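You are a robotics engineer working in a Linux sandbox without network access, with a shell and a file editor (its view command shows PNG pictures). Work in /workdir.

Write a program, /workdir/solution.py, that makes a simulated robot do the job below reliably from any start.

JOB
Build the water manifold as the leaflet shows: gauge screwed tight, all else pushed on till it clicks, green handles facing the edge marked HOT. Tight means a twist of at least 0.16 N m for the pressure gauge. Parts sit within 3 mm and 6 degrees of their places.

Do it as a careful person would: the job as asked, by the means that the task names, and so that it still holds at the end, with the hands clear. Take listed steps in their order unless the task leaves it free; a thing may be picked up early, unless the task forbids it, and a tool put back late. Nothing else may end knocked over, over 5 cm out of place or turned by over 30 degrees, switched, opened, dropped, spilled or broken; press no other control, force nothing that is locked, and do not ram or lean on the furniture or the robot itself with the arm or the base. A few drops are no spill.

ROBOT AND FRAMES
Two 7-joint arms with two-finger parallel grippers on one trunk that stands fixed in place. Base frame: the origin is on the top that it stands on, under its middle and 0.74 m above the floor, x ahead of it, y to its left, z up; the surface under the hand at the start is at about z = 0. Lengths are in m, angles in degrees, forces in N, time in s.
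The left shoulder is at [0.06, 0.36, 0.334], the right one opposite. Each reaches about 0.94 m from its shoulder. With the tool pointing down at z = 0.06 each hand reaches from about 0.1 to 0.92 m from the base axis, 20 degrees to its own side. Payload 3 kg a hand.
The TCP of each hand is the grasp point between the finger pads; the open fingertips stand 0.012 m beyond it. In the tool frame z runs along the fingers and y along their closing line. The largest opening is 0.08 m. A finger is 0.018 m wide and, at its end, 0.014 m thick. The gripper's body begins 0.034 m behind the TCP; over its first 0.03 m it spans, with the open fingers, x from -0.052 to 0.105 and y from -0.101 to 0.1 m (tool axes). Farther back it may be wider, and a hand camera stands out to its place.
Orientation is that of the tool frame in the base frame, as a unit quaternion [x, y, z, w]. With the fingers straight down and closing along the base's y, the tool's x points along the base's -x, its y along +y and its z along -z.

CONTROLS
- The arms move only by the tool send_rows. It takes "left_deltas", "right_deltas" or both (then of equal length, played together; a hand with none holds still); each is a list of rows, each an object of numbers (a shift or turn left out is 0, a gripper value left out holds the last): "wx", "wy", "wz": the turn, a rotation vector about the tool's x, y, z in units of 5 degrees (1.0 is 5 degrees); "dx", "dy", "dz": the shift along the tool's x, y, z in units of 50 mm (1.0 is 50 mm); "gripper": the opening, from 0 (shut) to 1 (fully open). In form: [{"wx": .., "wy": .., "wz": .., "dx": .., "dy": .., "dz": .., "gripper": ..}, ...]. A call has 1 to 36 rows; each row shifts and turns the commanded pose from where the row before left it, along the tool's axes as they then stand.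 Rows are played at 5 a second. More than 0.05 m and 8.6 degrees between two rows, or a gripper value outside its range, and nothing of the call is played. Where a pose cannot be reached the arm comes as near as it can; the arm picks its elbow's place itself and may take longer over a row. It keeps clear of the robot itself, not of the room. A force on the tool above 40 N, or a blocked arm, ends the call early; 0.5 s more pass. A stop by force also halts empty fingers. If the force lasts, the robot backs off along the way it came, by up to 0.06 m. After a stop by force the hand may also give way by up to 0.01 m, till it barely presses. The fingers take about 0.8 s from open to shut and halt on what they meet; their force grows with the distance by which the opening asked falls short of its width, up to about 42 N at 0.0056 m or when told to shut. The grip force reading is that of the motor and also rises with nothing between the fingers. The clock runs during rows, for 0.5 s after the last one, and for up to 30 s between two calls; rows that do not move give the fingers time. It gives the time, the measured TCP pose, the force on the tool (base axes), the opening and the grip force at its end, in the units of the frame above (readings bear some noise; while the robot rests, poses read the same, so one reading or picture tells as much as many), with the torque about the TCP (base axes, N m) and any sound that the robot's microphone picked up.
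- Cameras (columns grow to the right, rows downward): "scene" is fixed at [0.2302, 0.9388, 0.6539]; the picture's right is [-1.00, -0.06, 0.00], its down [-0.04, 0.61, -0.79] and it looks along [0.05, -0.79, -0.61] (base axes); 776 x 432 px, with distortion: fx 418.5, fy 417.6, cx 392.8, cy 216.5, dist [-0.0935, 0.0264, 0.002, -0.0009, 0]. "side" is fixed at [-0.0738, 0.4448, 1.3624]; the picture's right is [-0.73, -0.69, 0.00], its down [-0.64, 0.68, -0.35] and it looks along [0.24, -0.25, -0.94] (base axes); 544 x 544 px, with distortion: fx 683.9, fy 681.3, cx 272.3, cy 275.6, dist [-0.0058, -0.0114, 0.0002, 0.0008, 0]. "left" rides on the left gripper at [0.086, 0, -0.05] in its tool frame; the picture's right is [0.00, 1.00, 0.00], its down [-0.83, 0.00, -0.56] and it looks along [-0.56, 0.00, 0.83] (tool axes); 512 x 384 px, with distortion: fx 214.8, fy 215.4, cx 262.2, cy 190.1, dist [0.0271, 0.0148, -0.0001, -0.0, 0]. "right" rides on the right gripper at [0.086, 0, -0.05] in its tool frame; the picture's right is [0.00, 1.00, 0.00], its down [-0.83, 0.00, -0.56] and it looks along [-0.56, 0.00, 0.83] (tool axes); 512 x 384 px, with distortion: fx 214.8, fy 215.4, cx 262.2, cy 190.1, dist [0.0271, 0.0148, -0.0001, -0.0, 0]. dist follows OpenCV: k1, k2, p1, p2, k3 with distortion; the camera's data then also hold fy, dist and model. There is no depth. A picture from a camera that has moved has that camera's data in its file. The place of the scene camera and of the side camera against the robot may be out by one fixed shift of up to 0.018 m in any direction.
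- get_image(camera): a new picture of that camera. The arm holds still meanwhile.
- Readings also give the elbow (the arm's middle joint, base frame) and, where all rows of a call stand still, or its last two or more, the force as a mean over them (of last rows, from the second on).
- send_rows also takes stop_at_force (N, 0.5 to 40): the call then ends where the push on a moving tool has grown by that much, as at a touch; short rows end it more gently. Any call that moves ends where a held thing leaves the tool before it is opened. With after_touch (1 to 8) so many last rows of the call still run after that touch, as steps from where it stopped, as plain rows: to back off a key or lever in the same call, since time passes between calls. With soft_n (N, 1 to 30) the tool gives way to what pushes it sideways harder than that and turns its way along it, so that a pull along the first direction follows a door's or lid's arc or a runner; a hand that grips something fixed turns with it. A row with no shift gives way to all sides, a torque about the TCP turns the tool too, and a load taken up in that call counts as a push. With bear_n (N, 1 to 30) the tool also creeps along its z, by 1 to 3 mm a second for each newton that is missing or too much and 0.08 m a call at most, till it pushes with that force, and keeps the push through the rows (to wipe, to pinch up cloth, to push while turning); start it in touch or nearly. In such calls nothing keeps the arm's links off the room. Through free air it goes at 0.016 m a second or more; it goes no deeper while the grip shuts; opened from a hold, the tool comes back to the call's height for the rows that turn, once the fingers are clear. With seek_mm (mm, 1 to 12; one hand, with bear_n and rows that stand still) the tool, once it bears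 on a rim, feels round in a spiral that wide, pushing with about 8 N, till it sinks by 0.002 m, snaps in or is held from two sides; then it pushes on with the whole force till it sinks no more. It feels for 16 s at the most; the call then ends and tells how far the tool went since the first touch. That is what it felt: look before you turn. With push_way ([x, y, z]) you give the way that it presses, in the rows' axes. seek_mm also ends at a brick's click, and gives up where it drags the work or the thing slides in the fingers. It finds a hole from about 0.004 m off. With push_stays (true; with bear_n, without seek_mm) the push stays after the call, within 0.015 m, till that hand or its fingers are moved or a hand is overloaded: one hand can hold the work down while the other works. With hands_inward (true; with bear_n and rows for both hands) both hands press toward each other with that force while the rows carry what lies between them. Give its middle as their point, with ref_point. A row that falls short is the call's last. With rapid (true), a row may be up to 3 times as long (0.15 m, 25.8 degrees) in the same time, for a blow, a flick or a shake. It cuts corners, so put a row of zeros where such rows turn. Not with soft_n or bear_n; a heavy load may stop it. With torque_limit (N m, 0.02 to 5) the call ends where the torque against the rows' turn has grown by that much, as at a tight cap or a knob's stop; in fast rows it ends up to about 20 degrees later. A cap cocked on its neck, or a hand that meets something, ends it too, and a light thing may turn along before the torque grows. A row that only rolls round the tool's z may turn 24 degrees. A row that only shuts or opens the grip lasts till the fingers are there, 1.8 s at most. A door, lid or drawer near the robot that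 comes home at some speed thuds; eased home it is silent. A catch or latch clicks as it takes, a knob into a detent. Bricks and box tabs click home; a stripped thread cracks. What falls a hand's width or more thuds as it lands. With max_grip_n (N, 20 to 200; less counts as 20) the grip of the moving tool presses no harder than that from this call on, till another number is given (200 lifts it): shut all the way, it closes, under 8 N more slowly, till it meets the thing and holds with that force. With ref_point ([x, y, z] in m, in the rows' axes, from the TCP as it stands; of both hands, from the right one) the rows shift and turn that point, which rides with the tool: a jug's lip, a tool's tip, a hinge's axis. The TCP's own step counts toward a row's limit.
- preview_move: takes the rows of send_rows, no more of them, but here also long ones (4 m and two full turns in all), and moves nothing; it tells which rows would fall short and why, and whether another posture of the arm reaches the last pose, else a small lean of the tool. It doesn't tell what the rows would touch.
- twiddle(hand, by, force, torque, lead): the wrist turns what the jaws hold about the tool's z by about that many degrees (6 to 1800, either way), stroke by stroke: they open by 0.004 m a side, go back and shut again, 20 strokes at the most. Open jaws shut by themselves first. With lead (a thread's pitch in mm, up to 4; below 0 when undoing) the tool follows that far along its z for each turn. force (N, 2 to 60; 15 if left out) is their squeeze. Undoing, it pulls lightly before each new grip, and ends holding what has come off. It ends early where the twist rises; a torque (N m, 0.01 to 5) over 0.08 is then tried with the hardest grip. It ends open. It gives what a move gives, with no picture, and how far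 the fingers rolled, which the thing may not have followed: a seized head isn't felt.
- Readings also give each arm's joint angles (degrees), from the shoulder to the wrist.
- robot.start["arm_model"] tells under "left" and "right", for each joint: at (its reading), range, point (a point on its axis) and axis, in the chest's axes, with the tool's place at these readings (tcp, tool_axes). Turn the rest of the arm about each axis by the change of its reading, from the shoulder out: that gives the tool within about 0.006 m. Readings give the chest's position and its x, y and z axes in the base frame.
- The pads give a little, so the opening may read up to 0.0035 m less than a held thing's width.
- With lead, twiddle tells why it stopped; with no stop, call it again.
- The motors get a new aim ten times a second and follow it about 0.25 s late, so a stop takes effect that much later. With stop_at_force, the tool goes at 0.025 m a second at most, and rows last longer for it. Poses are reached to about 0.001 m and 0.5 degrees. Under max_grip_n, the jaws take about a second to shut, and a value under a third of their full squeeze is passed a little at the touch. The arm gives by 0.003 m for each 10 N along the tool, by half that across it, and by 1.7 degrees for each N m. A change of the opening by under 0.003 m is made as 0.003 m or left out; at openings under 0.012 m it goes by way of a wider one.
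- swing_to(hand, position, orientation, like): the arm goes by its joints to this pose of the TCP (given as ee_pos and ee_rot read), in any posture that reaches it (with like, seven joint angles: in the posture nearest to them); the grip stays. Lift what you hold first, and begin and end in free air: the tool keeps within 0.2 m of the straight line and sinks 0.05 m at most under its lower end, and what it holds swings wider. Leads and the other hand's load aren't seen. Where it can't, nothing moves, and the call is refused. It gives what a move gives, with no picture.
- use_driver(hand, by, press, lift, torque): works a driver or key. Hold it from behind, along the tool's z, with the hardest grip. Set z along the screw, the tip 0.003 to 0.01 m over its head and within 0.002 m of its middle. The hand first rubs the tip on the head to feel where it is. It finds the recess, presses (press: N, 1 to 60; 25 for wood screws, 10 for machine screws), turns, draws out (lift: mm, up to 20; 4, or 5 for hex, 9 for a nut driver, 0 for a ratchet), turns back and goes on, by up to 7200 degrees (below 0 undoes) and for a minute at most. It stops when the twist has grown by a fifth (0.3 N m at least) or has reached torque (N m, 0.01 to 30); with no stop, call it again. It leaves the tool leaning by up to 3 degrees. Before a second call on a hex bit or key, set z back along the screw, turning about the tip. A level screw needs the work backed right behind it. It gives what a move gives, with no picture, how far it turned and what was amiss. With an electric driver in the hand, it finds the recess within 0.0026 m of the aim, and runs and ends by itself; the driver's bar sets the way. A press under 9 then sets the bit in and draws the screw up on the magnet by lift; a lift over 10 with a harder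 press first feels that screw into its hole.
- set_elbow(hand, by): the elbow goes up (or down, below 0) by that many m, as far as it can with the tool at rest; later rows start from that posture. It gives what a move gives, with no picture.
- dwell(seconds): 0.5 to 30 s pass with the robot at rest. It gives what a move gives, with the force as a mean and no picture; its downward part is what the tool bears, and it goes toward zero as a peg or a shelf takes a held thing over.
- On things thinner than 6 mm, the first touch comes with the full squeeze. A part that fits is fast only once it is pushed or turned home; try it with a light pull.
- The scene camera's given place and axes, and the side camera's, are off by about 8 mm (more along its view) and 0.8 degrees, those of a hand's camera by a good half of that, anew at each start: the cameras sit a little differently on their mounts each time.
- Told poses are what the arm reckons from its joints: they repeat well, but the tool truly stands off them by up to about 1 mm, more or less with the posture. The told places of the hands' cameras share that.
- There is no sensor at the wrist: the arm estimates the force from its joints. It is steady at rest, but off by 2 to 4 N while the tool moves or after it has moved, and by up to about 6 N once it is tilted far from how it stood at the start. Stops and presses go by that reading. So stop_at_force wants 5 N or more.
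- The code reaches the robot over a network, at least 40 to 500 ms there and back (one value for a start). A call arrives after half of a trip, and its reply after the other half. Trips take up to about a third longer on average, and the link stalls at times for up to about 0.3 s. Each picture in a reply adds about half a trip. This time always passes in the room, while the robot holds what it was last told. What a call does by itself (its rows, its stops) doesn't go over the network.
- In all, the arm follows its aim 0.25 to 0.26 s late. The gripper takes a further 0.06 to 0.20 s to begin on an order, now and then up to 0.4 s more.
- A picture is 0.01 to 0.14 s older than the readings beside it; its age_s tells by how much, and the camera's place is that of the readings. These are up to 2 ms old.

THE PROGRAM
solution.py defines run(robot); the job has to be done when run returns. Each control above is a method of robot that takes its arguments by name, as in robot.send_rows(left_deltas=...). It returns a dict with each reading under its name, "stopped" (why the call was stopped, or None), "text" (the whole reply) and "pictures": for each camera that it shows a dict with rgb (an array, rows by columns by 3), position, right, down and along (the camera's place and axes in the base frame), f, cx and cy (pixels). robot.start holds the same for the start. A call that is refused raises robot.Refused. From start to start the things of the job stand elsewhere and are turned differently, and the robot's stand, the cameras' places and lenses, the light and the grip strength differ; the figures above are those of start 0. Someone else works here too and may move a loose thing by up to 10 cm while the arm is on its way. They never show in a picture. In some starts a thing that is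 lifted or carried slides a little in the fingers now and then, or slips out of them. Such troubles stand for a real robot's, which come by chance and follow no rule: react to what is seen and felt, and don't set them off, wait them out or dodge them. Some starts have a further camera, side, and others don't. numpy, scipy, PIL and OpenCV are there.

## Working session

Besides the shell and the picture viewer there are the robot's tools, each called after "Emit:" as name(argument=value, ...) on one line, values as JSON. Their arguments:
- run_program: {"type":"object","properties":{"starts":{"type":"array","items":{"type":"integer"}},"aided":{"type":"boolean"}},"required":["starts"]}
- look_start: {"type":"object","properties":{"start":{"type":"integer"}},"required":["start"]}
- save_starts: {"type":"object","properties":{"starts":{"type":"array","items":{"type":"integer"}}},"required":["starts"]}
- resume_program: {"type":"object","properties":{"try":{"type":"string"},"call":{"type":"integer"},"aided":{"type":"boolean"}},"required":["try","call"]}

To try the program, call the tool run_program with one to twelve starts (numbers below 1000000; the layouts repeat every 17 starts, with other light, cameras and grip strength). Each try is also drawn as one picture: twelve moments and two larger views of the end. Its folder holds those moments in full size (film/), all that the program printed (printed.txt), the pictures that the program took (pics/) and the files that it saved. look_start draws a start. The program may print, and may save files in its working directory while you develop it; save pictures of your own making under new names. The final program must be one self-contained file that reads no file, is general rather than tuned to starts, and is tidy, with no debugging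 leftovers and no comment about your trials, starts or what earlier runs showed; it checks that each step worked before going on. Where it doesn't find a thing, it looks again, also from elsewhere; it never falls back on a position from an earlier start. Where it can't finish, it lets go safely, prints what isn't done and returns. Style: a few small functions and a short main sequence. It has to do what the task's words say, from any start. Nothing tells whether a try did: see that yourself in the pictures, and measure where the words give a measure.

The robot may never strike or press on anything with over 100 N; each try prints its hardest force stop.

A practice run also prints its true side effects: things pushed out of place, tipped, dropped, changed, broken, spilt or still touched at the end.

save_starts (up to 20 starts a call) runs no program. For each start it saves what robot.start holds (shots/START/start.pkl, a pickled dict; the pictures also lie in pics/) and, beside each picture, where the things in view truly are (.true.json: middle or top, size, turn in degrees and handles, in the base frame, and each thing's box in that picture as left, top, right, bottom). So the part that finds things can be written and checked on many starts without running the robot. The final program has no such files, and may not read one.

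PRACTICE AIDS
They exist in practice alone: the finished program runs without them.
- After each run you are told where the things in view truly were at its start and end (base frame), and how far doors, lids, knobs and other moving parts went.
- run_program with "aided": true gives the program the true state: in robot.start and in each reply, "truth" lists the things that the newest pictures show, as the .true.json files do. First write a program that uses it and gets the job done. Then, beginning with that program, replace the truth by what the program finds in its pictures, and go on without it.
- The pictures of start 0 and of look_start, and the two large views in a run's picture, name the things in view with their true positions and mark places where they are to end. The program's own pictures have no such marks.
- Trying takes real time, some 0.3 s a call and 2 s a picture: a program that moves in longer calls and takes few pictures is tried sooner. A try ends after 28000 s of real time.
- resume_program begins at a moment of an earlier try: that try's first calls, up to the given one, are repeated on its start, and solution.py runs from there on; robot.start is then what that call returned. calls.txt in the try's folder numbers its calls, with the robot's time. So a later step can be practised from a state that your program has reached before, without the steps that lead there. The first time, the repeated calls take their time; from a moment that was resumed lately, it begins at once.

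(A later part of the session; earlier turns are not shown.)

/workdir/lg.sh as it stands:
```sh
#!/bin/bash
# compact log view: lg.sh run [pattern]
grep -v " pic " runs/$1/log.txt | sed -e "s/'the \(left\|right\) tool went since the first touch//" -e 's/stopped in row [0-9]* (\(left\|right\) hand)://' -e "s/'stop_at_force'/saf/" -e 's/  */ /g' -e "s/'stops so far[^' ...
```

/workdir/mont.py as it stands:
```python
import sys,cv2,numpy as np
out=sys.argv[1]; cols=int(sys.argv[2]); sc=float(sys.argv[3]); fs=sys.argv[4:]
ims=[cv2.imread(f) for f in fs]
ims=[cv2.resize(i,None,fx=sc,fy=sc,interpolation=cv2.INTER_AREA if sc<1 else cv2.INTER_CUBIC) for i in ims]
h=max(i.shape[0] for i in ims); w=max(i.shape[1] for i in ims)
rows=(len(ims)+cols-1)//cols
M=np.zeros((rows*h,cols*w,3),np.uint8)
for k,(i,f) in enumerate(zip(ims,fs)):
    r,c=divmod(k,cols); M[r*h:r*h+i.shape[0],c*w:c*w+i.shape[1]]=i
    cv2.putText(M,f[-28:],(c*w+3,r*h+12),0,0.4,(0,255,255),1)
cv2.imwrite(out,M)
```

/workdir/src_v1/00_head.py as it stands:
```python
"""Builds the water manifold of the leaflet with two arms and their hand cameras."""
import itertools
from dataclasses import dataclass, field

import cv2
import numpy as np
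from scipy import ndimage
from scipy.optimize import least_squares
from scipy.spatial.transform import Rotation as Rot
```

```bash
cd /workdir; ./lg.sh 018_start0 . 210 | head -130
```

```text
## TREE 28
## stock 18
43 send l g0.83 t84 [374.7 560.2 191.8] F [-0.5 -1.5 0.7] w 0.066 0.1 
## TREE 0
## hover gauge 0.381 [ 0.37 -0.196 0.008] | est [ 371.3 -193.9 8. ] 90.0
48 send l t91 [ 371.3 -193.9 101.1] F [ 1.3 -2.3 -0.5] w 0.066 0.1 
49 send l {saf: 12} t94 [ 371.8 -193.9 46. ] F [-1. -1.2 1.3] w 0.066 0.1 
50 send l g0.00 t96 [ 371.3 -193.9 46.1] F [-0.6 -1.7 0.7] w 0.0492 42.0 
51 send l {saf: 12} t99 [ 370.7 -193.6 101.3] F [ 0. -1.7 -0.4] w 0.0492 42.3 
## fit left gauge on cold port 6
57 send l {saf: 12} t106 [363.5 46.1 129.2] F [2.1 0.4 0.1] w 0.0492 41.7 
## load gauge foot [ 1. 0.3 -0.4] mid [ 1.1 0.3 -0.4] rot [-0.2 0.2 0. ]
59 send l {saf: 12} t108 [363.5 46. 121.1] F [ 0.3 -1.1 -1.2] w 0.0492 42.5 
60 send l {saf: 6} t110 [363.1 45.8 111.8] F [-2.3 1.1 -0.4] w 0.0492 41.5 [' FORCE']
61 send l {'bear_n': 8, 'seek_mm': 4} t115 [363.1 45.8 111.8] F [-1.6 1.3 0. ] w 0.0492 41.7 [: [0.0, 0.0, 0.0]', ' it sank and bears again, or is held from two sides']
62 twid l {'by': 720, 'lead': 1.4, 'torque': 0.28} t160 [363.2 45.8 109.6] F [-2.4 -1.4 -0.3] w 0.0742 0.0 ['fingers rolled: 720.0', 'strokes: 5']
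63 twid l {'by': 720, 'lead': 1.4, 'torque': 0.28} t225 [363.1 45.2 107.1] F [-2.2 -0.2 -0.3] w 0.0746 0.1 ['fingers rolled: 674.0', 'strokes: 6', 'stopped: the twist at the wrist rose to the torque asked for']
64 send l g0.93 t226 [363.2 45.3 107.2] F [-2.2 -0.1 -0.4] w 0.0746 0.0 
65 send l {saf: 24} t228 [363.3 45.6 147.3] F [-0.3 -3.1 0.4] w 0.0746 0.0 
66 send l g0.52 t231 [363.2 45.5 147.1] F [-0.1 -3. 0.4] w 0.0415 0.0 
## hover end stop 0.35 [0.468 0.411 0. ] | est [468.4 411.5 0. ] 90.0
71 send l t238 [468.1 411.2 90.4] F [-0.6 -3.1 -1.4] w 0.0415 0.0 
72 send l {saf: 12} t242 [468.1 411.6 20.2] F [-0.6 -2.8 0.5] w 0.0415 0.0 
73 send l g0.00 t243 [468.1 411.6 20.1] F [-0.4 -2.5 0.5] w 0.0262 41.9 
74 send l {saf: 12} t247 [468. 411.1 90.5] F [-2.7 -3.9 -0.5] w 0.0252 41.7 
## fit left end stop on cold port 5
83 send l {saf: 12} t261 [363.6 103.7 110.6] F [ 0.4 -3.4 -0.4] w 0.0252 42.4 
## load end stop SLID foot [-1.5 0.4 2.9] mid [0.2 0.2 2.8] rot [0.5 6.7 0. ]
85 send l {saf: 12} t263 [362.4 102.9 99.6] F [-3.2 -3.7 2.5] w 0.0252 42.0 
86 send l t264 [363.5 103.3 98.9] F [-7.4 -1.7 17.1] w 0.0252 42.3 
87 send l t265 [363. 103.6 98.2] F [-3.3 -1.5 15.2] w 0.0252 41.8 ['heard: snap']
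## pushed True [-0.077 0.388 20.956]
88 send l t266 [362.9 103.6 98.2] F [ 2.4 -2.2 -9. ] w 0.0252 41.9 
89 send l g0.52 t268 [363. 103.5 98.2] F [ 0. -2.3 0.5] w 0.0422 0.0 
90 send l {saf: 24} t270 [362.5 103.5 149.6] F [-1.2 -3.1 0.6] w 0.0422 0.1 
91 send l g0.52 t273 [362.6 103.4 149.9] F [-1.1 -3.2 0.7] w 0.0422 0.0 
## hover end stop 0.338 [0.266 0.434 0. ] | est [265.6 433.8 0. ] 90.0 true end stop [266. 434. 15.] -106.0 0
96 send l t280 [265.5 433.8 90.1] F [ 0.4 1.5 -0.1] w 0.0422 0.0 
97 send l {saf: 12} t284 [265.5 434. 20.5] F [-0.6 -0.2 1.1] w 0.0422 0.0 
98 send l g0.00 t286 [265.5 433.9 20.5] F [-0.8 -0.3 1.2] w 0.0259 41.4 
99 send l {saf: 12} t289 [265.4 433.8 90. ] F [ 1.9 -1.2 -1.3] w 0.0259 41.9 
## fit left end stop on hot port 6
110 send l {saf: 12} t302 [267.5 45.7 111.1] F [ 0.3 -0.1 -1.2] w 0.0259 42.0 
## load end stop foot [ 1.6 -0.2 -0.1] mid [ 1.6 -0. -0.1] rot [-0.8 -0. 0. ] TRUE [ 0.6 -0.7 -0.6] tilt 0
112 send l {saf: 12} t304 [267.5 45.6 102.9] F [-0.7 0.4 -1.3] w 0.0259 42.3 
113 send l t306 [267.6 45.5 97.7] F [-2.1 -1.5 -0.6] w 0.0259 42.5 
114 send l t307 [267.2 45.2 91.9] F [-1.3 0.5 -1. ] w 0.0259 42.2 
115 send l t309 [266.9 45.6 84.8] F [-2.4 -0.6 -1.3] w 0.0259 42.0 
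116 send l t310 [267.3 45.3 82. ] F [-4.5 -0.1 12.3] w 0.0259 42.3 
117 send l t312 [266.8 45.1 81.1] F [-5.1 -1.1 30.5] w 0.0259 41.8 ['heard: snap']
## pushed True [-0.734 -0.601 0.6 ]
118 send l t313 [266.8 45. 81.1] F [ 0.2 -1.6 -10.3] w 0.0259 42.0 
119 send l g0.52 t315 [266.8 45. 81.1] F [-0.1 -0.6 -0.4] w 0.042 0.0 
120 send l {saf: 24} t317 [266.4 45.3 132.8] F [-1.2 -0.9 -0.9] w 0.042 0.1 
## stick left red stub
121 send l g0.40 t349 [266.4 45.1 132.7] F [-1.1 -0.9 -0.8] w 0.0319 0.1 
## hover red stub 0.321 [0.34 0.581 0. ] | est [338.6 579.9 0. ] 90.0 true ipe stub [340. 580. 50.] -90.0 0
125 send l t355 [338.7 580.4 139.6] F [-1.3 -2. -1.1] w 0.0319 0.0 
126 send l {saf: 12} t358 [338.6 579.6 84.9] F [-0.4 -3.2 -1.1] w 0.0319 0.0 
127 send l g0.00 t359 [338.5 579.5 84.9] F [-0.4 -3.3 -0.9] w 0.0151 41.2 
128 send l {saf: 12} t362 [338.3 579.8 139.9] F [-2.7 -2.7 0.6] w 0.0151 41.7 
135 send l {saf: 12} t375 [147.4 482. 88.6] F [-4.1 -4.8 0.5] w 0.0151 42.6 
136 send l {saf: 12} t378 [181.1 472.4 88. ] F [-1.1 -5.8 0.1] w 0.0151 42.3 
137 send l t379 [177.5 473.4 88.1] F [-3.3 -4.9 0.8] w 0.0151 42.0 
138 send l {saf: 24} t382 [177. 473.3 137.7] F [-4.7 -3.9 -0.9] w 0.0151 42.2 
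## nudged [0.167 0.455 0. ] [ 0.966 -0.259 0. ] 0.494 | est [196. 444.7 0. ] 90.0 true end stop [196. 445. 15.] -122.0 0
## then None
## TREE 3
148 swing_to REFUSED it found no way there; nothing moved
## REF left [65.0, -55.0, -69.0, 166.0, -50.0, 93.0, 19.0] [65.0, -52.0, -78.0, 170.0, -54.0, 97.0, 19.0]
149 swing_to REFUSED it found no way there; nothing moved
## REF left [65.0, -55.0, -69.0, 166.0, -50.0, 93.0, 19.0] [65.0, -53.0, -73.0, 168.0, -52.0, 95.0, 19.0]
150 swing_to REFUSED it found no way there; nothing moved
## REF left [65.0, -55.0, -69.0, 166.0, -50.0, 93.0, 19.0] [65.0, -54.0, -71.0, 167.0, -51.0, 94.0, 19.0]
## TREE 11
154 swing_to REFUSED it found no way there; nothing moved
## REF left [71.0, -77.0, -59.0, 170.0, -65.0, 103.0, 23.0] [66.0, -62.0, -67.0, 170.0, -58.0, 98.0, 20.0]
156 swing_to REFUSED it found no way there; nothing moved
## REF left [68.0, -69.0, -62.0, 170.0, -61.0, 100.0, 21.0] [66.0, -62.0, -67.0, 170.0, -58.0, 98.0, 20.0]
157 swing_to REFUSED it found no way there; nothing moved
## REF left [68.0, -69.0, -62.0, 170.0, -61.0, 100.0, 21.0] [67.0, -65.0, -65.0, 170.0, -60.0, 99.0, 20.0]
## TREE 5
163 swing_to REFUSED it found no way there; nothing moved
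## REF left [58.0, -53.0, -73.0, 164.0, -54.0, 98.0, 25.0] [65.0, -52.0, -78.0, 170.0, -54.0, 97.0, 19.0]
164 swing_to REFUSED it found no way there; nothing moved
## REF left [58.0, -53.0, -73.0, 164.0, -54.0, 98.0, 25.0] [61.0, -52.0, -75.0, 167.0, -54.0, 98.0, 22.0]
166 swing_to REFUSED it found no way there; nothing moved
## REF left [59.0, -51.0, -74.0, 166.0, -54.0, 97.0, 23.0] [61.0, -52.0, -75.0, 167.0, -54.0, 98.0, 22.0]
167 swing_to REFUSED it found no way there; nothing moved
## REF left [59.0, -51.0, -74.0, 166.0, -54.0, 97.0, 23.0] [63.0, -56.0, -74.0, 170.0, -52.0, 102.0, 19.0]
168 swing_to REFUSED it found no way there; nothing moved
## REF left [59.0, -51.0, -74.0, 166.0, -54.0, 97.0, 23.0] [61.0, -54.0, -74.0, 168.0, -53.0, 99.0, 21.0]
169 swing_to REFUSED it found no way there; nothing moved
## REF left [59.0, -51.0, -74.0, 166.0, -54.0, 97.0, 23.0] [60.0, -52.0, -74.0, 167.0, -53.0, 98.0, 22.0]
## TROUBLE the robot refuses the left arm's way
## put down [0.34 0.581 0. ] 0.059
## TREE 0
178 send l {saf: 12} t422 [339.3 581. 116.4] F [-2.9 -1.8 -1.4] w 0.0151 42.0 
## load red stub SLID foot [ 6. 0.3 -0.3] mid [ 3.9 0.1 -0.4] rot [ 0.2 -2.4 0. ] TRUE [ 1. -1. 0.5] tilt 0
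180 send l {saf: 6} t427 [339.1 580.7 84.8] F [-1.5 -4.7 -2. ] w 0.0151 42.3 [' FORCE']
181 send l g0.40 t428 [337.8 579.5 85. ] F [-1.5 -4.3 0.3] w 0.0322 0.1 
182 send l {saf: 24} t432 [338.2 579.5 154.6] F [-2. -2.1 -0.5] w 0.0322 0.2 
## stick left red stub
183 send l g0.40 t462 [338.2 579.5 154.5] F [-2.2 -2.2 -0.3] w 0.0322 0.0 
## hover red stub 0.31 [0.34 0.581 0. ] | est [340. 579.7 0. ] 100.2 true ipe stub [339. 579. 50.] -80.0 0
186 send l t466 [340.1 579.7 139.8] F [-1.3 -2.5 1.1] w 0.0322 0.0 
187 send l {saf: 12} t468 [340.2 579.3 85.1] F [-0.2 -4.4 0.2] w 0.0322 0.0 
188 send l g0.00 t470 [340.1 579.3 85.2] F [-0.3 -4.4 0.5] w 0.0149 41.9 
189 send l {saf: 12} t473 [340.1 579.3 139.9] F [ 0. -3.3 0.6] w 0.0149 41.5 
## TREE 39
198 send l {saf: 12} t488 [173.8 446.6 89.1] F [-1.4 -3.2 -0.2] w 0.0149 42.0 
199 send l {saf: 12} t491 [208.7 446.6 89.1] F [-1.6 -2.6 -0.5] w 0.0149 42.0 
200 send l t492 [205.7 446.2 89.2] F [ 0. -2.6 0.6] w 0.0149 42.1 
201 send l {saf: 24} t495 [205.2 446.3 139.5] F [-2. -3.8 -1.3] w 0.0149 42.3 
## TROUBLE a end stop is not where it was
## put down [0.34 0.581 0. ] 0.227
211 send l {saf: 12} t508 [339.5 581.5 116.6] F [-0.2 -1.2 1.5] w 0.0149 42.0 
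## load red stub SLID foot [-2.2 -0.2 -4.3] mid [-0.9 -0.3 -4.4] rot [0.1 1.5 0. ] TRUE [-2. -1.1 0.6] tilt 0
213 send l {saf: 6} t513 [339.6 581. 85.4] F [-0.3 -4.4 1.1] w 0.0149 42.5 
214 send l g0.40 t515 [339.6 580.9 85.4] F [-0.4 -4.3 1. ] w 0.0319 0.1 
215 send l {saf: 24} t518 [339.1 581.4 155.1] F [-1.5 -2.9 -0.4] w 0.0319 0.0 
Traceback (most recent call last):
 File "solution.py", line 1612, in run
 try: _run(Logged(robot))
 ~~~~^^^^^^^^^^^^^^^
 File "solution.py", line 1555, in run
 complete(bench, places)
 ~~~~~~~~^^^^^^^^^^^^^^^
 File "solution.py", line 1539, in complete
 advance(bench, left)
```

```bash
cd /workdir && ./lg.sh 018_start4 "##" 190 | grep -v REF | head -100; grep -c REF runs/018_start4/log.txt
```

```text
## stock 14
## frames blue stub 24363
## rough blue stub 0.259 [0.283 0.581 0.05 ] 0.0
## TROUBLE the robot refuses the left arm's way
## frames blue stub 24225
## rough blue stub 0.261 [0.23 0.53 0.05] 0.0
## frames blue stub 7946
## found blue stub 0.254 mid [230.4 532.1 50. ] axis [0. 0. 1.] x [1. 0. 0.]
## found blue stub 0.215 mid [286.4 582. 50. ] axis [0. 0. 1.] x [1. 0. 0.]
## found blue stub 0.127 mid [262.7 562.8 38.3] axis [0.69 0.62 0.36] x [ 0.28 0.23 -0.93]
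## found blue stub 0.124 mid [268.7 569.5 41. ] axis [-0.69 -0.57 -0.45] x [ 0.34 0.29 -0.89]
## odd []
## frames blue stub 14257
## rough blue stub 0.25 [0.283 0.581 0.05 ] 0.0
## frames blue stub 2231
## found blue stub 0.205 mid [337.9 531. 50. ] axis [0. 0. 1.] x [1. 0. 0.]
## found blue stub 0.198 mid [343.6 524.1 43.5] axis [ 0.68 -0.59 0.43] x [ 0.33 -0.28 -0.9 ]
## found blue stub 0.182 mid [284.1 579.9 50. ] axis [0. 0. 1.] x [1. 0. 0.]
## found blue stub 0.13 mid [331.1 536. 43.6] axis [-0.57 0.49 -0.66] x [ 0.5 -0.42 -0.75]
## odd []
## frames red stub 7590
## rough red stub 0.262 [0.285 0.531 0.05 ] 0.0
## TROUBLE the robot refuses the left arm's way
## frames blue stub 14481
## rough blue stub 0.242 [0.339 0.531 0.05 ] 0.0
## frames blue stub 1787
## found blue stub 0.329 mid [273.9 597.9 35. ] axis [-0.57 0.69 0.44] x [-0.34 0.29 -0.9 ]
## found blue stub 0.262 mid [285.4 580.6 50. ] axis [0. 0. 1.] x [1. 0. 0.]
## found blue stub 0.245 mid [277.3 592.2 51.2] axis [-0.57 0.71 -0.41] x [ 0.32 -0.27 -0.91]
## found blue stub 0.218 mid [339.4 532. 50. ] axis [0. 0. 1.] x [1. 0. 0.]
## odd []
## frames blue stub 10384
## rough blue stub 0.242 [0.339 0.531 0.05 ] 0.0
## frames blue stub 1502
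## found blue stub 0.219 mid [339.3 531.9 50. ] axis [0. 0. 1.] x [1. 0. 0.]
## found blue stub 0.151 mid [332.4 559. 57.7] axis [ 0.16 -0.63 0.76] x [ 0.14 -0.75 -0.65]
## found blue stub 0.118 mid [340.2 525.6 50. ] axis [0. 0. 1.] x [1. 0. 0.]
## found blue stub 0.118 mid [336.9 539.8 55. ] axis [0. 0. 1.] x [1. 0. 0.]
## odd []
## frames red stub 7975
## rough red stub 0.266 [0.285 0.531 0.05 ] 0.0
## frames red stub 6350
## found red stub 0.244 mid [284.5 530.9 50. ] axis [0. 0. 1.] x [1. 0. 0.]
## found red stub 0.119 mid [306.1 558.9 46.4] axis [ 0.45 0.58 -0.68] x [-0.36 -0.58 -0.73]
## found red stub 0.108 mid [294.2 539.5 50. ] axis [0. 0. 1.] x [1. 0. 0.]
## found red stub 0.104 mid [320.4 542.9 46.7] axis [ 0.75 0.25 -0.61] x [-0.57 -0.21 -0.79]
## odd []
## frames blue stub 5678
## rough blue stub 0.209 [0.398 0.106 0.069] 102.718
## frames blue stub 745
## odd []
## frames blue stub 16078
## rough blue stub 0.518 [0.338 0.647 0.001] 104.516
## OFF left [ 10. -1. -55. 152. -3. 29. -13.] [-16. 0. 16. 0. 1. -0. -1.]
## frames blue stub 70
## found blue stub 0.112 mid [291.4 593.8 50. ] axis [0. 0. 1.] x [1. 0. 0.]
## odd []
## frames blue stub 43070
## rough blue stub 0.704 [0.332 0.553 0.05 ] 0.0
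## frames blue stub 2967
## found blue stub 0.244 mid [339. 532.5 50. ] axis [0. 0. 1.] x [1. 0. 0.]
## found blue stub 0.126 mid [342.4 520.5 30.7] axis [ 0.25 -0.96 0.16] x [ 0.03 -0.16 -0.99]
## found blue stub 0.12 mid [337. 538.1 55. ] axis [0. 0. 1.] x [1. 0. 0.]
## found blue stub 0.109 mid [336.7 543.6 46.8] axis [-0.15 0.82 -0.56] x [ 0.1 -0.55 -0.83]
## odd []
## TREE 1
## hover gauge 0.363 [ 0.37 -0.194 0.008] | est [ 371.4 -193.5 8. ] 90.0
## fit left gauge on cold port 6
## load gauge foot [-0.4 0.8 -0.5] mid [-0.4 0.8 -0.5] rot [-0.1 0.1 0. ]
## hover end stop 0.34 [0.467 0.38 0. ] | est [467.8 381.3 0. ] 90.0
## fit left end stop on cold port 5
## load end stop SLID foot [1.5 0.6 0.2] mid [0.1 0.2 0.1] rot [ 1.7 -5.1 -0. ]
## pushed True [-0.021 -0.952 0.097]
## hover end stop 0.403 [0.295 0.432 0. ] | est [295.2 432.2 0. ] 90.0 true end stop [295. 431. 15.] -83.0 0
## fit right end stop on hot port 3
## TREE 4
## load end stop foot [0.1 0.9 2.8] mid [-0.3 0.8 2.8] rot [ 0.6 -1.7 -0. ] TRUE [1.2 0.3 0.3] tilt 0
## pushed True [-0.886 -0.757 0.001]
## hover end stop 0.517 [0.23 0.459 0. ] | est [229.2 459.7 0. ] 90.0 true end stop [230. 459. 15.] -110.0 0
## fit right end stop on hot port 6
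## load end stop foot [-0.7 0.5 1. ] mid [-0.2 0. 1. ] rot [ 2. 1.8 -0. ] TRUE [0.7 0.5 0.3] tilt 0
## pushed True [ 0.407 -0.14 -0. ]
## hover valve 0.374 [ 0.316 -0.131 0. ] | est [ 315.5 -131.5 0. ] -84.5 true ed valve [ 310. -133. 30.] -86.0 0
## fit right valve on cold port 2
## load valve foot [-1.2 0.4 -1.9] mid [-0.4 0.8 -1.8] rot [-0.5 1.5 -1.6] TRUE [-0.5 -0.1 0.2] -2 tilt 0
## pushed True [ 0.361 -0.093 -0.198]
## handle 3.094 | est [363.3 278.2 60. ] 267.0 true ed valve [357. 277. 90.] -92.0 0
## hover valve 0.362 [ 0.409 -0.048 0. ] | est [408.6 -47.8 0. ] -77.9 true ed valve [403. -50. 30.] -77.0 0
## fit right valve on cold port 3
## load valve foot [ 0.8 0.4 -1.3] mid [ 1. 0.4 -1.2] rot [-0.2 0.4 0.7] TRUE [ 0.4 -0.2 0.5] 1 tilt 0
## pushed True [-0.058 -0.259 -0.099]
## handle 9.522 | est [363.6 220.2 60. ] 260.5 true ed valve [357. 219. 90.] -89.0 1
## correct left valve on cold port 3
## hover valve 0.393 [0.364 0.22 0.06 ] | est [364.3 220.5 60. ] -87.8 true ed valve [357. 219. 90.] -89.0 1
## handle 1.886 | est [363.7 220.8 60. ] 268.2 true ed valve [357. 220. 90.] -91.0 1
## hover valve 0.329 [ 0.309 -0.06 0. ] | est [309.5 -60. 0. ] -68.5 true ed valve [303. -63. 30.] -68.0 0
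## fit left valve on cold port 4
## load valve foot [-1.5 -0. -1.2] mid [-0.5 0.4 -1. ] rot [-0.6 2. -1.6] TRUE [-0.7 -0.3 -0.2] 1 tilt 0
## pushed True [ 0.507 -0.826 -0.199]
## handle 1.287 | est [362.9 162.1 60. ] 268.8 true ed valve [357. 161. 90.] -89.0 1
216
```

```bash
cd /workdir && head -c 900 runs/018_start0/calls.txt; echo; grep -n " pic " runs/018_start0/log.txt | sed -n 18,34p | tr '\n' ' '; python mont.py v/a.png 3 1 $(ls runs/018_start0/pics/*t.png | sed -n '23,25p;30,32p')
```

```text
1 2.4 s swing_to
2 3.9 s swing_to
3 4.1 s get_image
4 5.9 s swing_to
5 6.1 s get_image
6 8.2 s swing_to
7 8.4 s get_image
8 14.1 s swing_to
9 14.4 s get_image
10 16.4 s swing_to
11 18.4 s swing_to
12 19.6 s swing_to
13 19.8 s get_image
14 22.0 s swing_to
15 23.8 s swing_to
16 25.7 s swing_to
17 25.9 s get_image
18 28.5 s swing_to
19 30.8 s swing_to
20 33.2 s swing_to
21 33.4 s get_image
22 36.7 s swing_to
23 38.6 s swing_to
24 38.8 s get_image
25 40.8 s swing_to
26 41.0 s get_image
27 43.5 s swing_to
28 43.7 s get_image
29 46.0 s swing_to
30 48.6 s swing_to
31 48.8 s get_image
32 50.8 s swing_to
33 51.0 s get_image
34 53.1 s swing_to
35 55.0 s swing_to
36 55.2 s get_image
37 58.5 s swing_to
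38 58.7 s get_image
39 60.9 s swing_to
40 61.1 s get_image
41 63.4 s swing_to
42 63.7 s get_image
43 83.9 s send_rows
44 85.8 s swing_to
45 87.8 s swing_to
46 89.8 s swing_to
47 90.0 s get_image
48 91
28:56 pic 18 left 30:58 pic 19 left 40:70 pic 20 left 47:82 pic 21 left 49:84 pic 22 left 59:95 pic 23 left 66:109 pic 24 left 68:111 pic 25 left 82:124 pic 26 left 92:139 pic 27 left 125:177 pic 28 left 127:179 pic 29 left 134:185 pic 30 left 145:202 pic 31 left 148:210 pic 32 left 150:212 pic 33 left 
```

View /workdir/v/a.png

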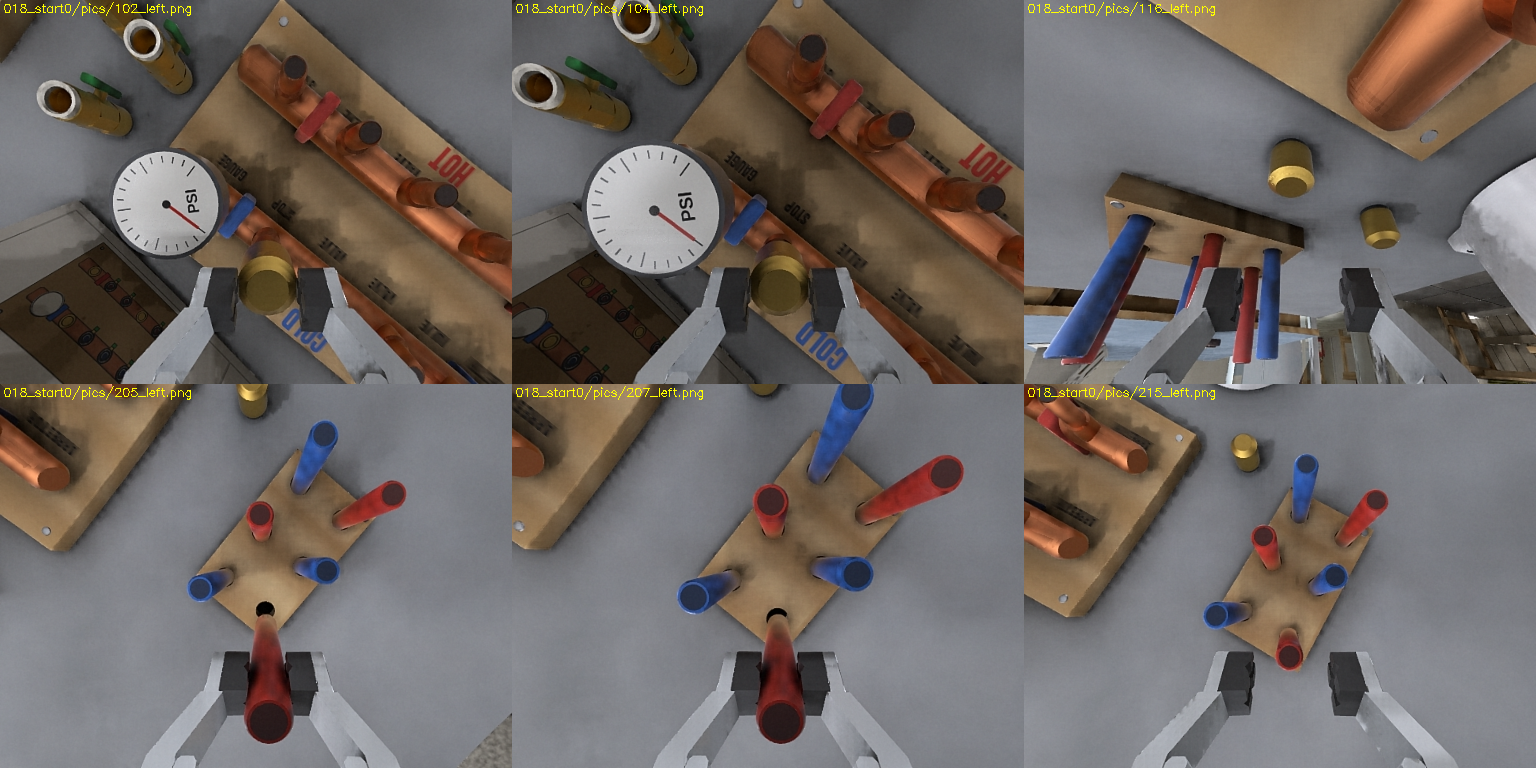

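```bash
cd /workdir && wc -l src/*.py && cat src/00_head.py src/10_kin.py src/20_body.py
```

```text
   18 src/00_head.py
  107 src/10_kin.py
  107 src/20_body.py
  255 src/30_sight.py
  216 src/35_parts.py
  196 src/40_arm.py
  195 src/50_bench.py
  183 src/60_plan.py
  219 src/70_work.py
   64 src/80_main.py
   55 src/90_log.py
 1615 total
"""Builds the water manifold of the leaflet with two arms and their hand cameras."""
import copy
import itertools
from dataclasses import dataclass
from functools import partial

import cv2
import numpy as np
from numpy.linalg import inv as inverse, norm
from scipy import ndimage
from scipy.optimize import least_squares
from scipy.spatial.transform import Rotation as Rot


class Trouble(Exception):
    """A step did not work; it may be tried again."""


# ---------------------------------------------------------------- kinematics

UP, FLAT = np.array([0.0, 0.0, 1.0]), np.array([1.0, 1.0, 0.0])
SIX_WAYS = np.vstack([np.eye(3), -np.eye(3)])
HANDS = ("right", "left")
MIRROR = {"left": -1, "right": 1}
FOOT = {"left": np.array([0.06, 0.36, 0.0]), "right": np.array([0.06, -0.36, 0.0])}
JOINT_RANGE = np.array([[-164, 164], [-99, 99], [-164, 164], [6, 174], [-164, 164], [-33, 179], [-209, 119]])
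LINKS = [(0, .334, 0), (0, 0, -90), (0, .316, 90), (.0825, 0, 90), (-.0825, .384, -90), (0, 0, 90), (.088, 0, 90)]
TOOL_LENGTH = 0.207


def unit(v):
    return v / norm(v, axis=-1, keepdims=True)


def dot(a, b):
    return (a * b).sum(-1, keepdims=True)


def turn(axis, degrees):
    return cv2.Rodrigues(unit(np.asarray(axis, float)) * np.radians(degrees))[0]


def angle_between(a, b):
    return np.degrees(np.arccos(np.clip(unit(a) @ unit(b), -1, 1)))


def pose(position, axes):
    frame = np.eye(4)
    frame[:3, :3], frame[:3, 3] = axes, position
    return frame


def level(point, yaw=0.0):
    return pose(point, turn(UP, yaw))


def placed(frame, points):
    return np.asarray(points) @ frame[:3, :3].T + frame[:3, 3]


def heading(way):
    return np.degrees(np.arctan2(way[1], way[0]))


def shifted(frame, by):
    return pose(frame[:3, 3] + by, frame[:3, :3])


def attitude(yaw, lean=0.0, roll=0.0):
    """Tool axes: fingers down, camera toward -x; then leant (camera side up), rolled and yawed."""
    return turn(UP, yaw) @ turn([0, 1, 0], lean) @ turn([1, 0, 0], roll) @ np.diag([-1.0, 1.0, -1.0])


def link_frames(hand, joints):
    """Frames (n, 8, 4, 4) of the seven links and the tool for n rows of joint readings."""
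    side = MIRROR[hand]
    q = np.radians(np.atleast_2d(joints) * [side, 1, side, -1, side, -1, side] + [0, 0, 0, 0, 0, 180, 0])
    frame = np.tile(np.eye(4), (len(q), 1, 1))
    frame[:, :3, 3] = FOOT[hand]
    frames = []
    for (a, d, twist), c, s in zip(LINKS, np.cos(q.T), np.sin(q.T)):
        fixed, joint = np.eye(4), np.tile(np.eye(4), (len(q), 1, 1))
        fixed[:3, :3], fixed[0, 3] = turn([1, 0, 0], twist), a
        joint[:, 0, 0], joint[:, 0, 1], joint[:, 1, 0], joint[:, 1, 1], joint[:, 2, 3] = c, -s, s, c, d
        frame = frame @ fixed @ joint
        frames.append(frame)
    tool = np.diag([-1.0, -1.0, 1.0, 1.0])
    tool[2, 3] = TOOL_LENGTH
    return np.stack(frames + [frame @ tool], 1)


def postures(hand, position, axes):
    """Joint readings that give a tool pose: one row per last-joint angle and branch, NaN where none."""
    side = MIRROR[hand]
    last = np.arange(JOINT_RANGE[6, 0] + 4, JOINT_RANGE[6, 1] - 3, 4)
    wrist_branch = np.repeat([1, 1, -1, -1], len(last))[:, None]
    shoulder_branch = np.repeat([1, -1, 1, -1], len(last))[:, None]
    q7 = np.radians(side * np.tile(last, 4))[:, None]
    x6, y6 = -np.cos(q7) * axes[:, 0] + np.sin(q7) * axes[:, 1], -axes[:, 2]
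    back = FOOT[hand] + 0.334 * UP - (position + TOOL_LENGTH * y6 - 0.088 * x6)
    upper, lower = np.hypot(.316, .0825), np.hypot(.384, .0825)
    with np.errstate(invalid="ignore", divide="ignore"):
        q4 = np.arccos((upper ** 2 + lower ** 2 - dot(back, back)) / (2 * upper * lower))
        q4 += np.arctan2(.316, .0825) + np.arctan2(.384, .0825) - 2 * np.pi
        across = .0825 - .0825 * np.cos(q4) - .316 * np.sin(q4)
        along = -.384 + .0825 * np.sin(q4) - .316 * np.cos(q4)
        a, b = dot(back, x6), dot(back, y6)
        q6 = np.arctan2(a, b) + wrist_branch * np.arccos(along / np.hypot(a, b))
        y4, x5 = np.sin(q6) * x6 + np.cos(q6) * y6, np.cos(q6) * x6 - np.sin(q6) * y6
        x4 = (back - along * y4) / across
        q5 = np.arctan2(-dot(x5, np.cross(x4, y4)), dot(x5, x4))
        x3, z3 = np.cos(q4) * x4 - np.sin(q4) * y4, np.sin(q4) * x4 + np.cos(q4) * y4
        q2 = shoulder_branch * np.arccos(np.clip(z3[:, 2:], -1, 1))
        q1 = np.arctan2(shoulder_branch * z3[:, 1:2], shoulder_branch * z3[:, :1])
        z2 = np.c_[-np.sin(q1), np.cos(q1), 0 * q1]
        q3 = np.arctan2(dot(x3, z2), dot(x3, np.cross(z2, z3)))
        q6 = (q6 + 1) % (2 * np.pi) - 1
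    return np.degrees(np.c_[side * q1, q2, side * q3, -q4, side * q5, np.pi - q6, side * q7])


def joint_margin(joints):
    """Degrees left to the nearest joint limit; far below zero where there is no posture."""
    return np.nan_to_num(np.minimum(joints - JOINT_RANGE[:, 0], JOINT_RANGE[:, 1] - joints).min(-1), nan=-99)


# ---------------------------------------------------------------- clearance

# The robot as balls (x, y, z, radius): its foot, and per link in that link's frame.
FOOT_BALLS = np.array([(0, 0, 0, .072), (0, 0, .035, .068), (0, 0, .07, .064), (0, 0, .1, .06), (0, 0, .13, .057),
                       (-.07, .03, .02, .07), (-.07, -.03, .02, .07)])
LINK_BALLS = np.array([
    (0, 0, 0, -.17, .057), (0, 0, -.015, -.12, .06), (0, 0, -.045, -.07, .06), (0, 0, -.072, 0, .058),
    (0, 0, -.03, 0, .06), (1, 0, 0, .03, .06), (1, 0, 0, .072, .058), (1, 0, -.07, .045, .06),
    (1, 0, -.12, .015, .06), (1, 0, -.17, 0, .057), (2, 0, 0, -.1, .057), (2, .02, .015, -.06, .06),
    (2, .05, .035, -.03, .058), (2, .0825, .055, 0, .057), (3, 0, 0, 0, .057), (3, 0, 0, .055, .057),
    (3, -.04, .035, .035, .058), (3, -.065, .06, .015, .058), (3, -.0825, .095, 0, .057), (4, 0, 0, -.23, .057),
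    (4, 0, .035, -.18, .05), (4, 0, .06, -.13, .045), (4, 0, .07, -.09, .045), (4, 0, .075, -.045, .047),
    (4, 0, .08, 0, .05), (4, 0, .035, 0, .052), (5, 0, 0, .005, .05), (5, .045, .005, .005, .048),
    (5, .088, -.01, 0, .046), (5, .088, .038, 0, .046)])
PALM_BALLS = np.array(
    [(x, y, -.044, .01) for x in (-.01, .01) for y in np.linspace(-.092, .092, 17)]
    + [(0, y, z, .025) for z in (-.066, -.09) for y in np.linspace(-.078, .078, 9)]
    + [(-.042, y, z, .01) for y in (-.01, .01) for z in (-.044, -.058, -.072)]
    + [(.088, 0, -.06, .02), (.065, 0, -.078, .012), (.045, 0, -.092, .012)]
    + [(0, 0, -.132, .045), (0, 0, -.165, .045), (0, .06, -.122, .03), (0, -.06, -.122, .03)])
FINGER_BALLS = np.array([(-.003, .007, .005, .007), (.003, .007, .005, .007), (0, .009, -.006, .009),
                         (0, .013, -.017, .011), (0, .017, -.028, .011)])


def hand_balls(opening):
    finger = FINGER_BALLS + [0, opening / 2, 0, 0]
    return np.vstack([PALM_BALLS, finger, finger * [1, -1, 1, 1]])


def carried(balls, frames):
    """Balls (m, 4) moved by frames (n, 4, 4) or (n, m, 4, 4)."""
    frames = frames if frames.ndim == 4 else frames[:, None]
    centres = np.einsum("...ij,...j->...i", frames[..., :3, :3], balls[:, :3]) + frames[..., :3, 3]
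    return np.concatenate([centres, np.broadcast_to(balls[:, 3:], centres.shape[:2] + (1,))], -1)


def arm_balls(hand, joints, tool_balls):
    frames = link_frames(hand, joints)
    links = carried(LINK_BALLS[:, 1:], frames[:, LINK_BALLS[:, 0].astype(int)])
    return np.concatenate([links, carried(tool_balls, frames[:, 7])], 1)


def ball_gap(a, b):
    """Smallest gap between the balls a (n, m, 4) and b (k, 4) or (n, k, 4), for each n."""
    b = np.broadcast_to(b, (len(a),) + b.shape[-2:])
    p, q = a[..., :3], b[..., :3]
    square = dot(p, p) + dot(q, q).swapaxes(1, 2) - 2 * p @ q.swapaxes(1, 2)
    return (np.sqrt(np.maximum(square, 0)) - a[..., 3:] - b[:, None, :, 3]).min((1, 2))


def solid_gap(outside, radii):
    """Smallest gap from balls to a solid, given how far their centres lie outside it along each of its axes."""
    return (norm(np.maximum(outside, 0), axis=-1) + np.minimum(outside.max(-1), 0) - radii).min(-1)


@dataclass(eq=False)
class Box:
    centre: np.ndarray
    axes: np.ndarray
    half: tuple

    def gap(self, balls):
        return solid_gap(np.abs((balls[..., :3] - self.centre) @ self.axes) - self.half, balls[..., 3])

    def corners(self):
        return self.centre + (np.array(list(itertools.product((-1, 1), repeat=3))) * self.half) @ self.axes.T


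@dataclass(eq=False)
class Rod:
    foot: np.ndarray
    axis: np.ndarray
    radius: float
    length: float

    def gap(self, balls):
        offset = balls[..., :3] - self.foot
        along = offset @ self.axis
        out = np.sqrt(np.maximum((offset ** 2).sum(-1) - along ** 2, 0)) - self.radius
        return solid_gap(np.stack([out, np.abs(along - self.length / 2) - self.length / 2], -1), balls[..., 3])

    def corners(self):
        out = self.radius * unit(np.cross(self.axis, np.roll(self.axis, 1) * [1, -1, 1]))
        return np.array([self.foot + end * self.axis + turn(self.axis, spin) @ out
                         for end in (0, self.length) for spin in range(0, 360, 45)])


TABLE = Box(-UP, np.eye(3), (3, 3, 1))
TRUNK = [Box(np.array([0.0, 0.0, 0.055]), np.eye(3), (0.074, 0.026, 0.055)),
         Rod(np.array([-0.005, 0.0, 0.0]), UP, 0.05, 0.08),
         Rod(np.array([0.007, 0.0, 0.11]), unit(np.array([-0.233, 0.0, 1.0])), 0.026, 1.0)]
PEDESTALS = [Rod(FOOT[hand], UP, 0.07, 0.13) for hand in HANDS]
WORKSPACE_SIDES = [Box(np.array([0.0, y, 0.0]), np.eye(3), (3, 1, 3)) for y in (-1.62, 1.9)]
FEET = np.vstack([FOOT_BALLS + np.r_[FOOT[hand], 0] for hand in HANDS])
FOOT_ROOM, ARM_ROOM, SELF_ROOM = 0.043, 0.055, 0.02  # what the robot keeps free round itself


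def room_gap(balls, solids):
    return np.min([solid.gap(balls) for solid in solids], 0)


def room_over(points, solids, heights=(0.01,)):
    """How far the solids are from each of the points, at these heights above it."""
    spots = points[..., None, :] + np.outer(heights, UP)
    return room_gap(np.concatenate([spots, np.zeros_like(spots[..., :1])], -1), solids)
```

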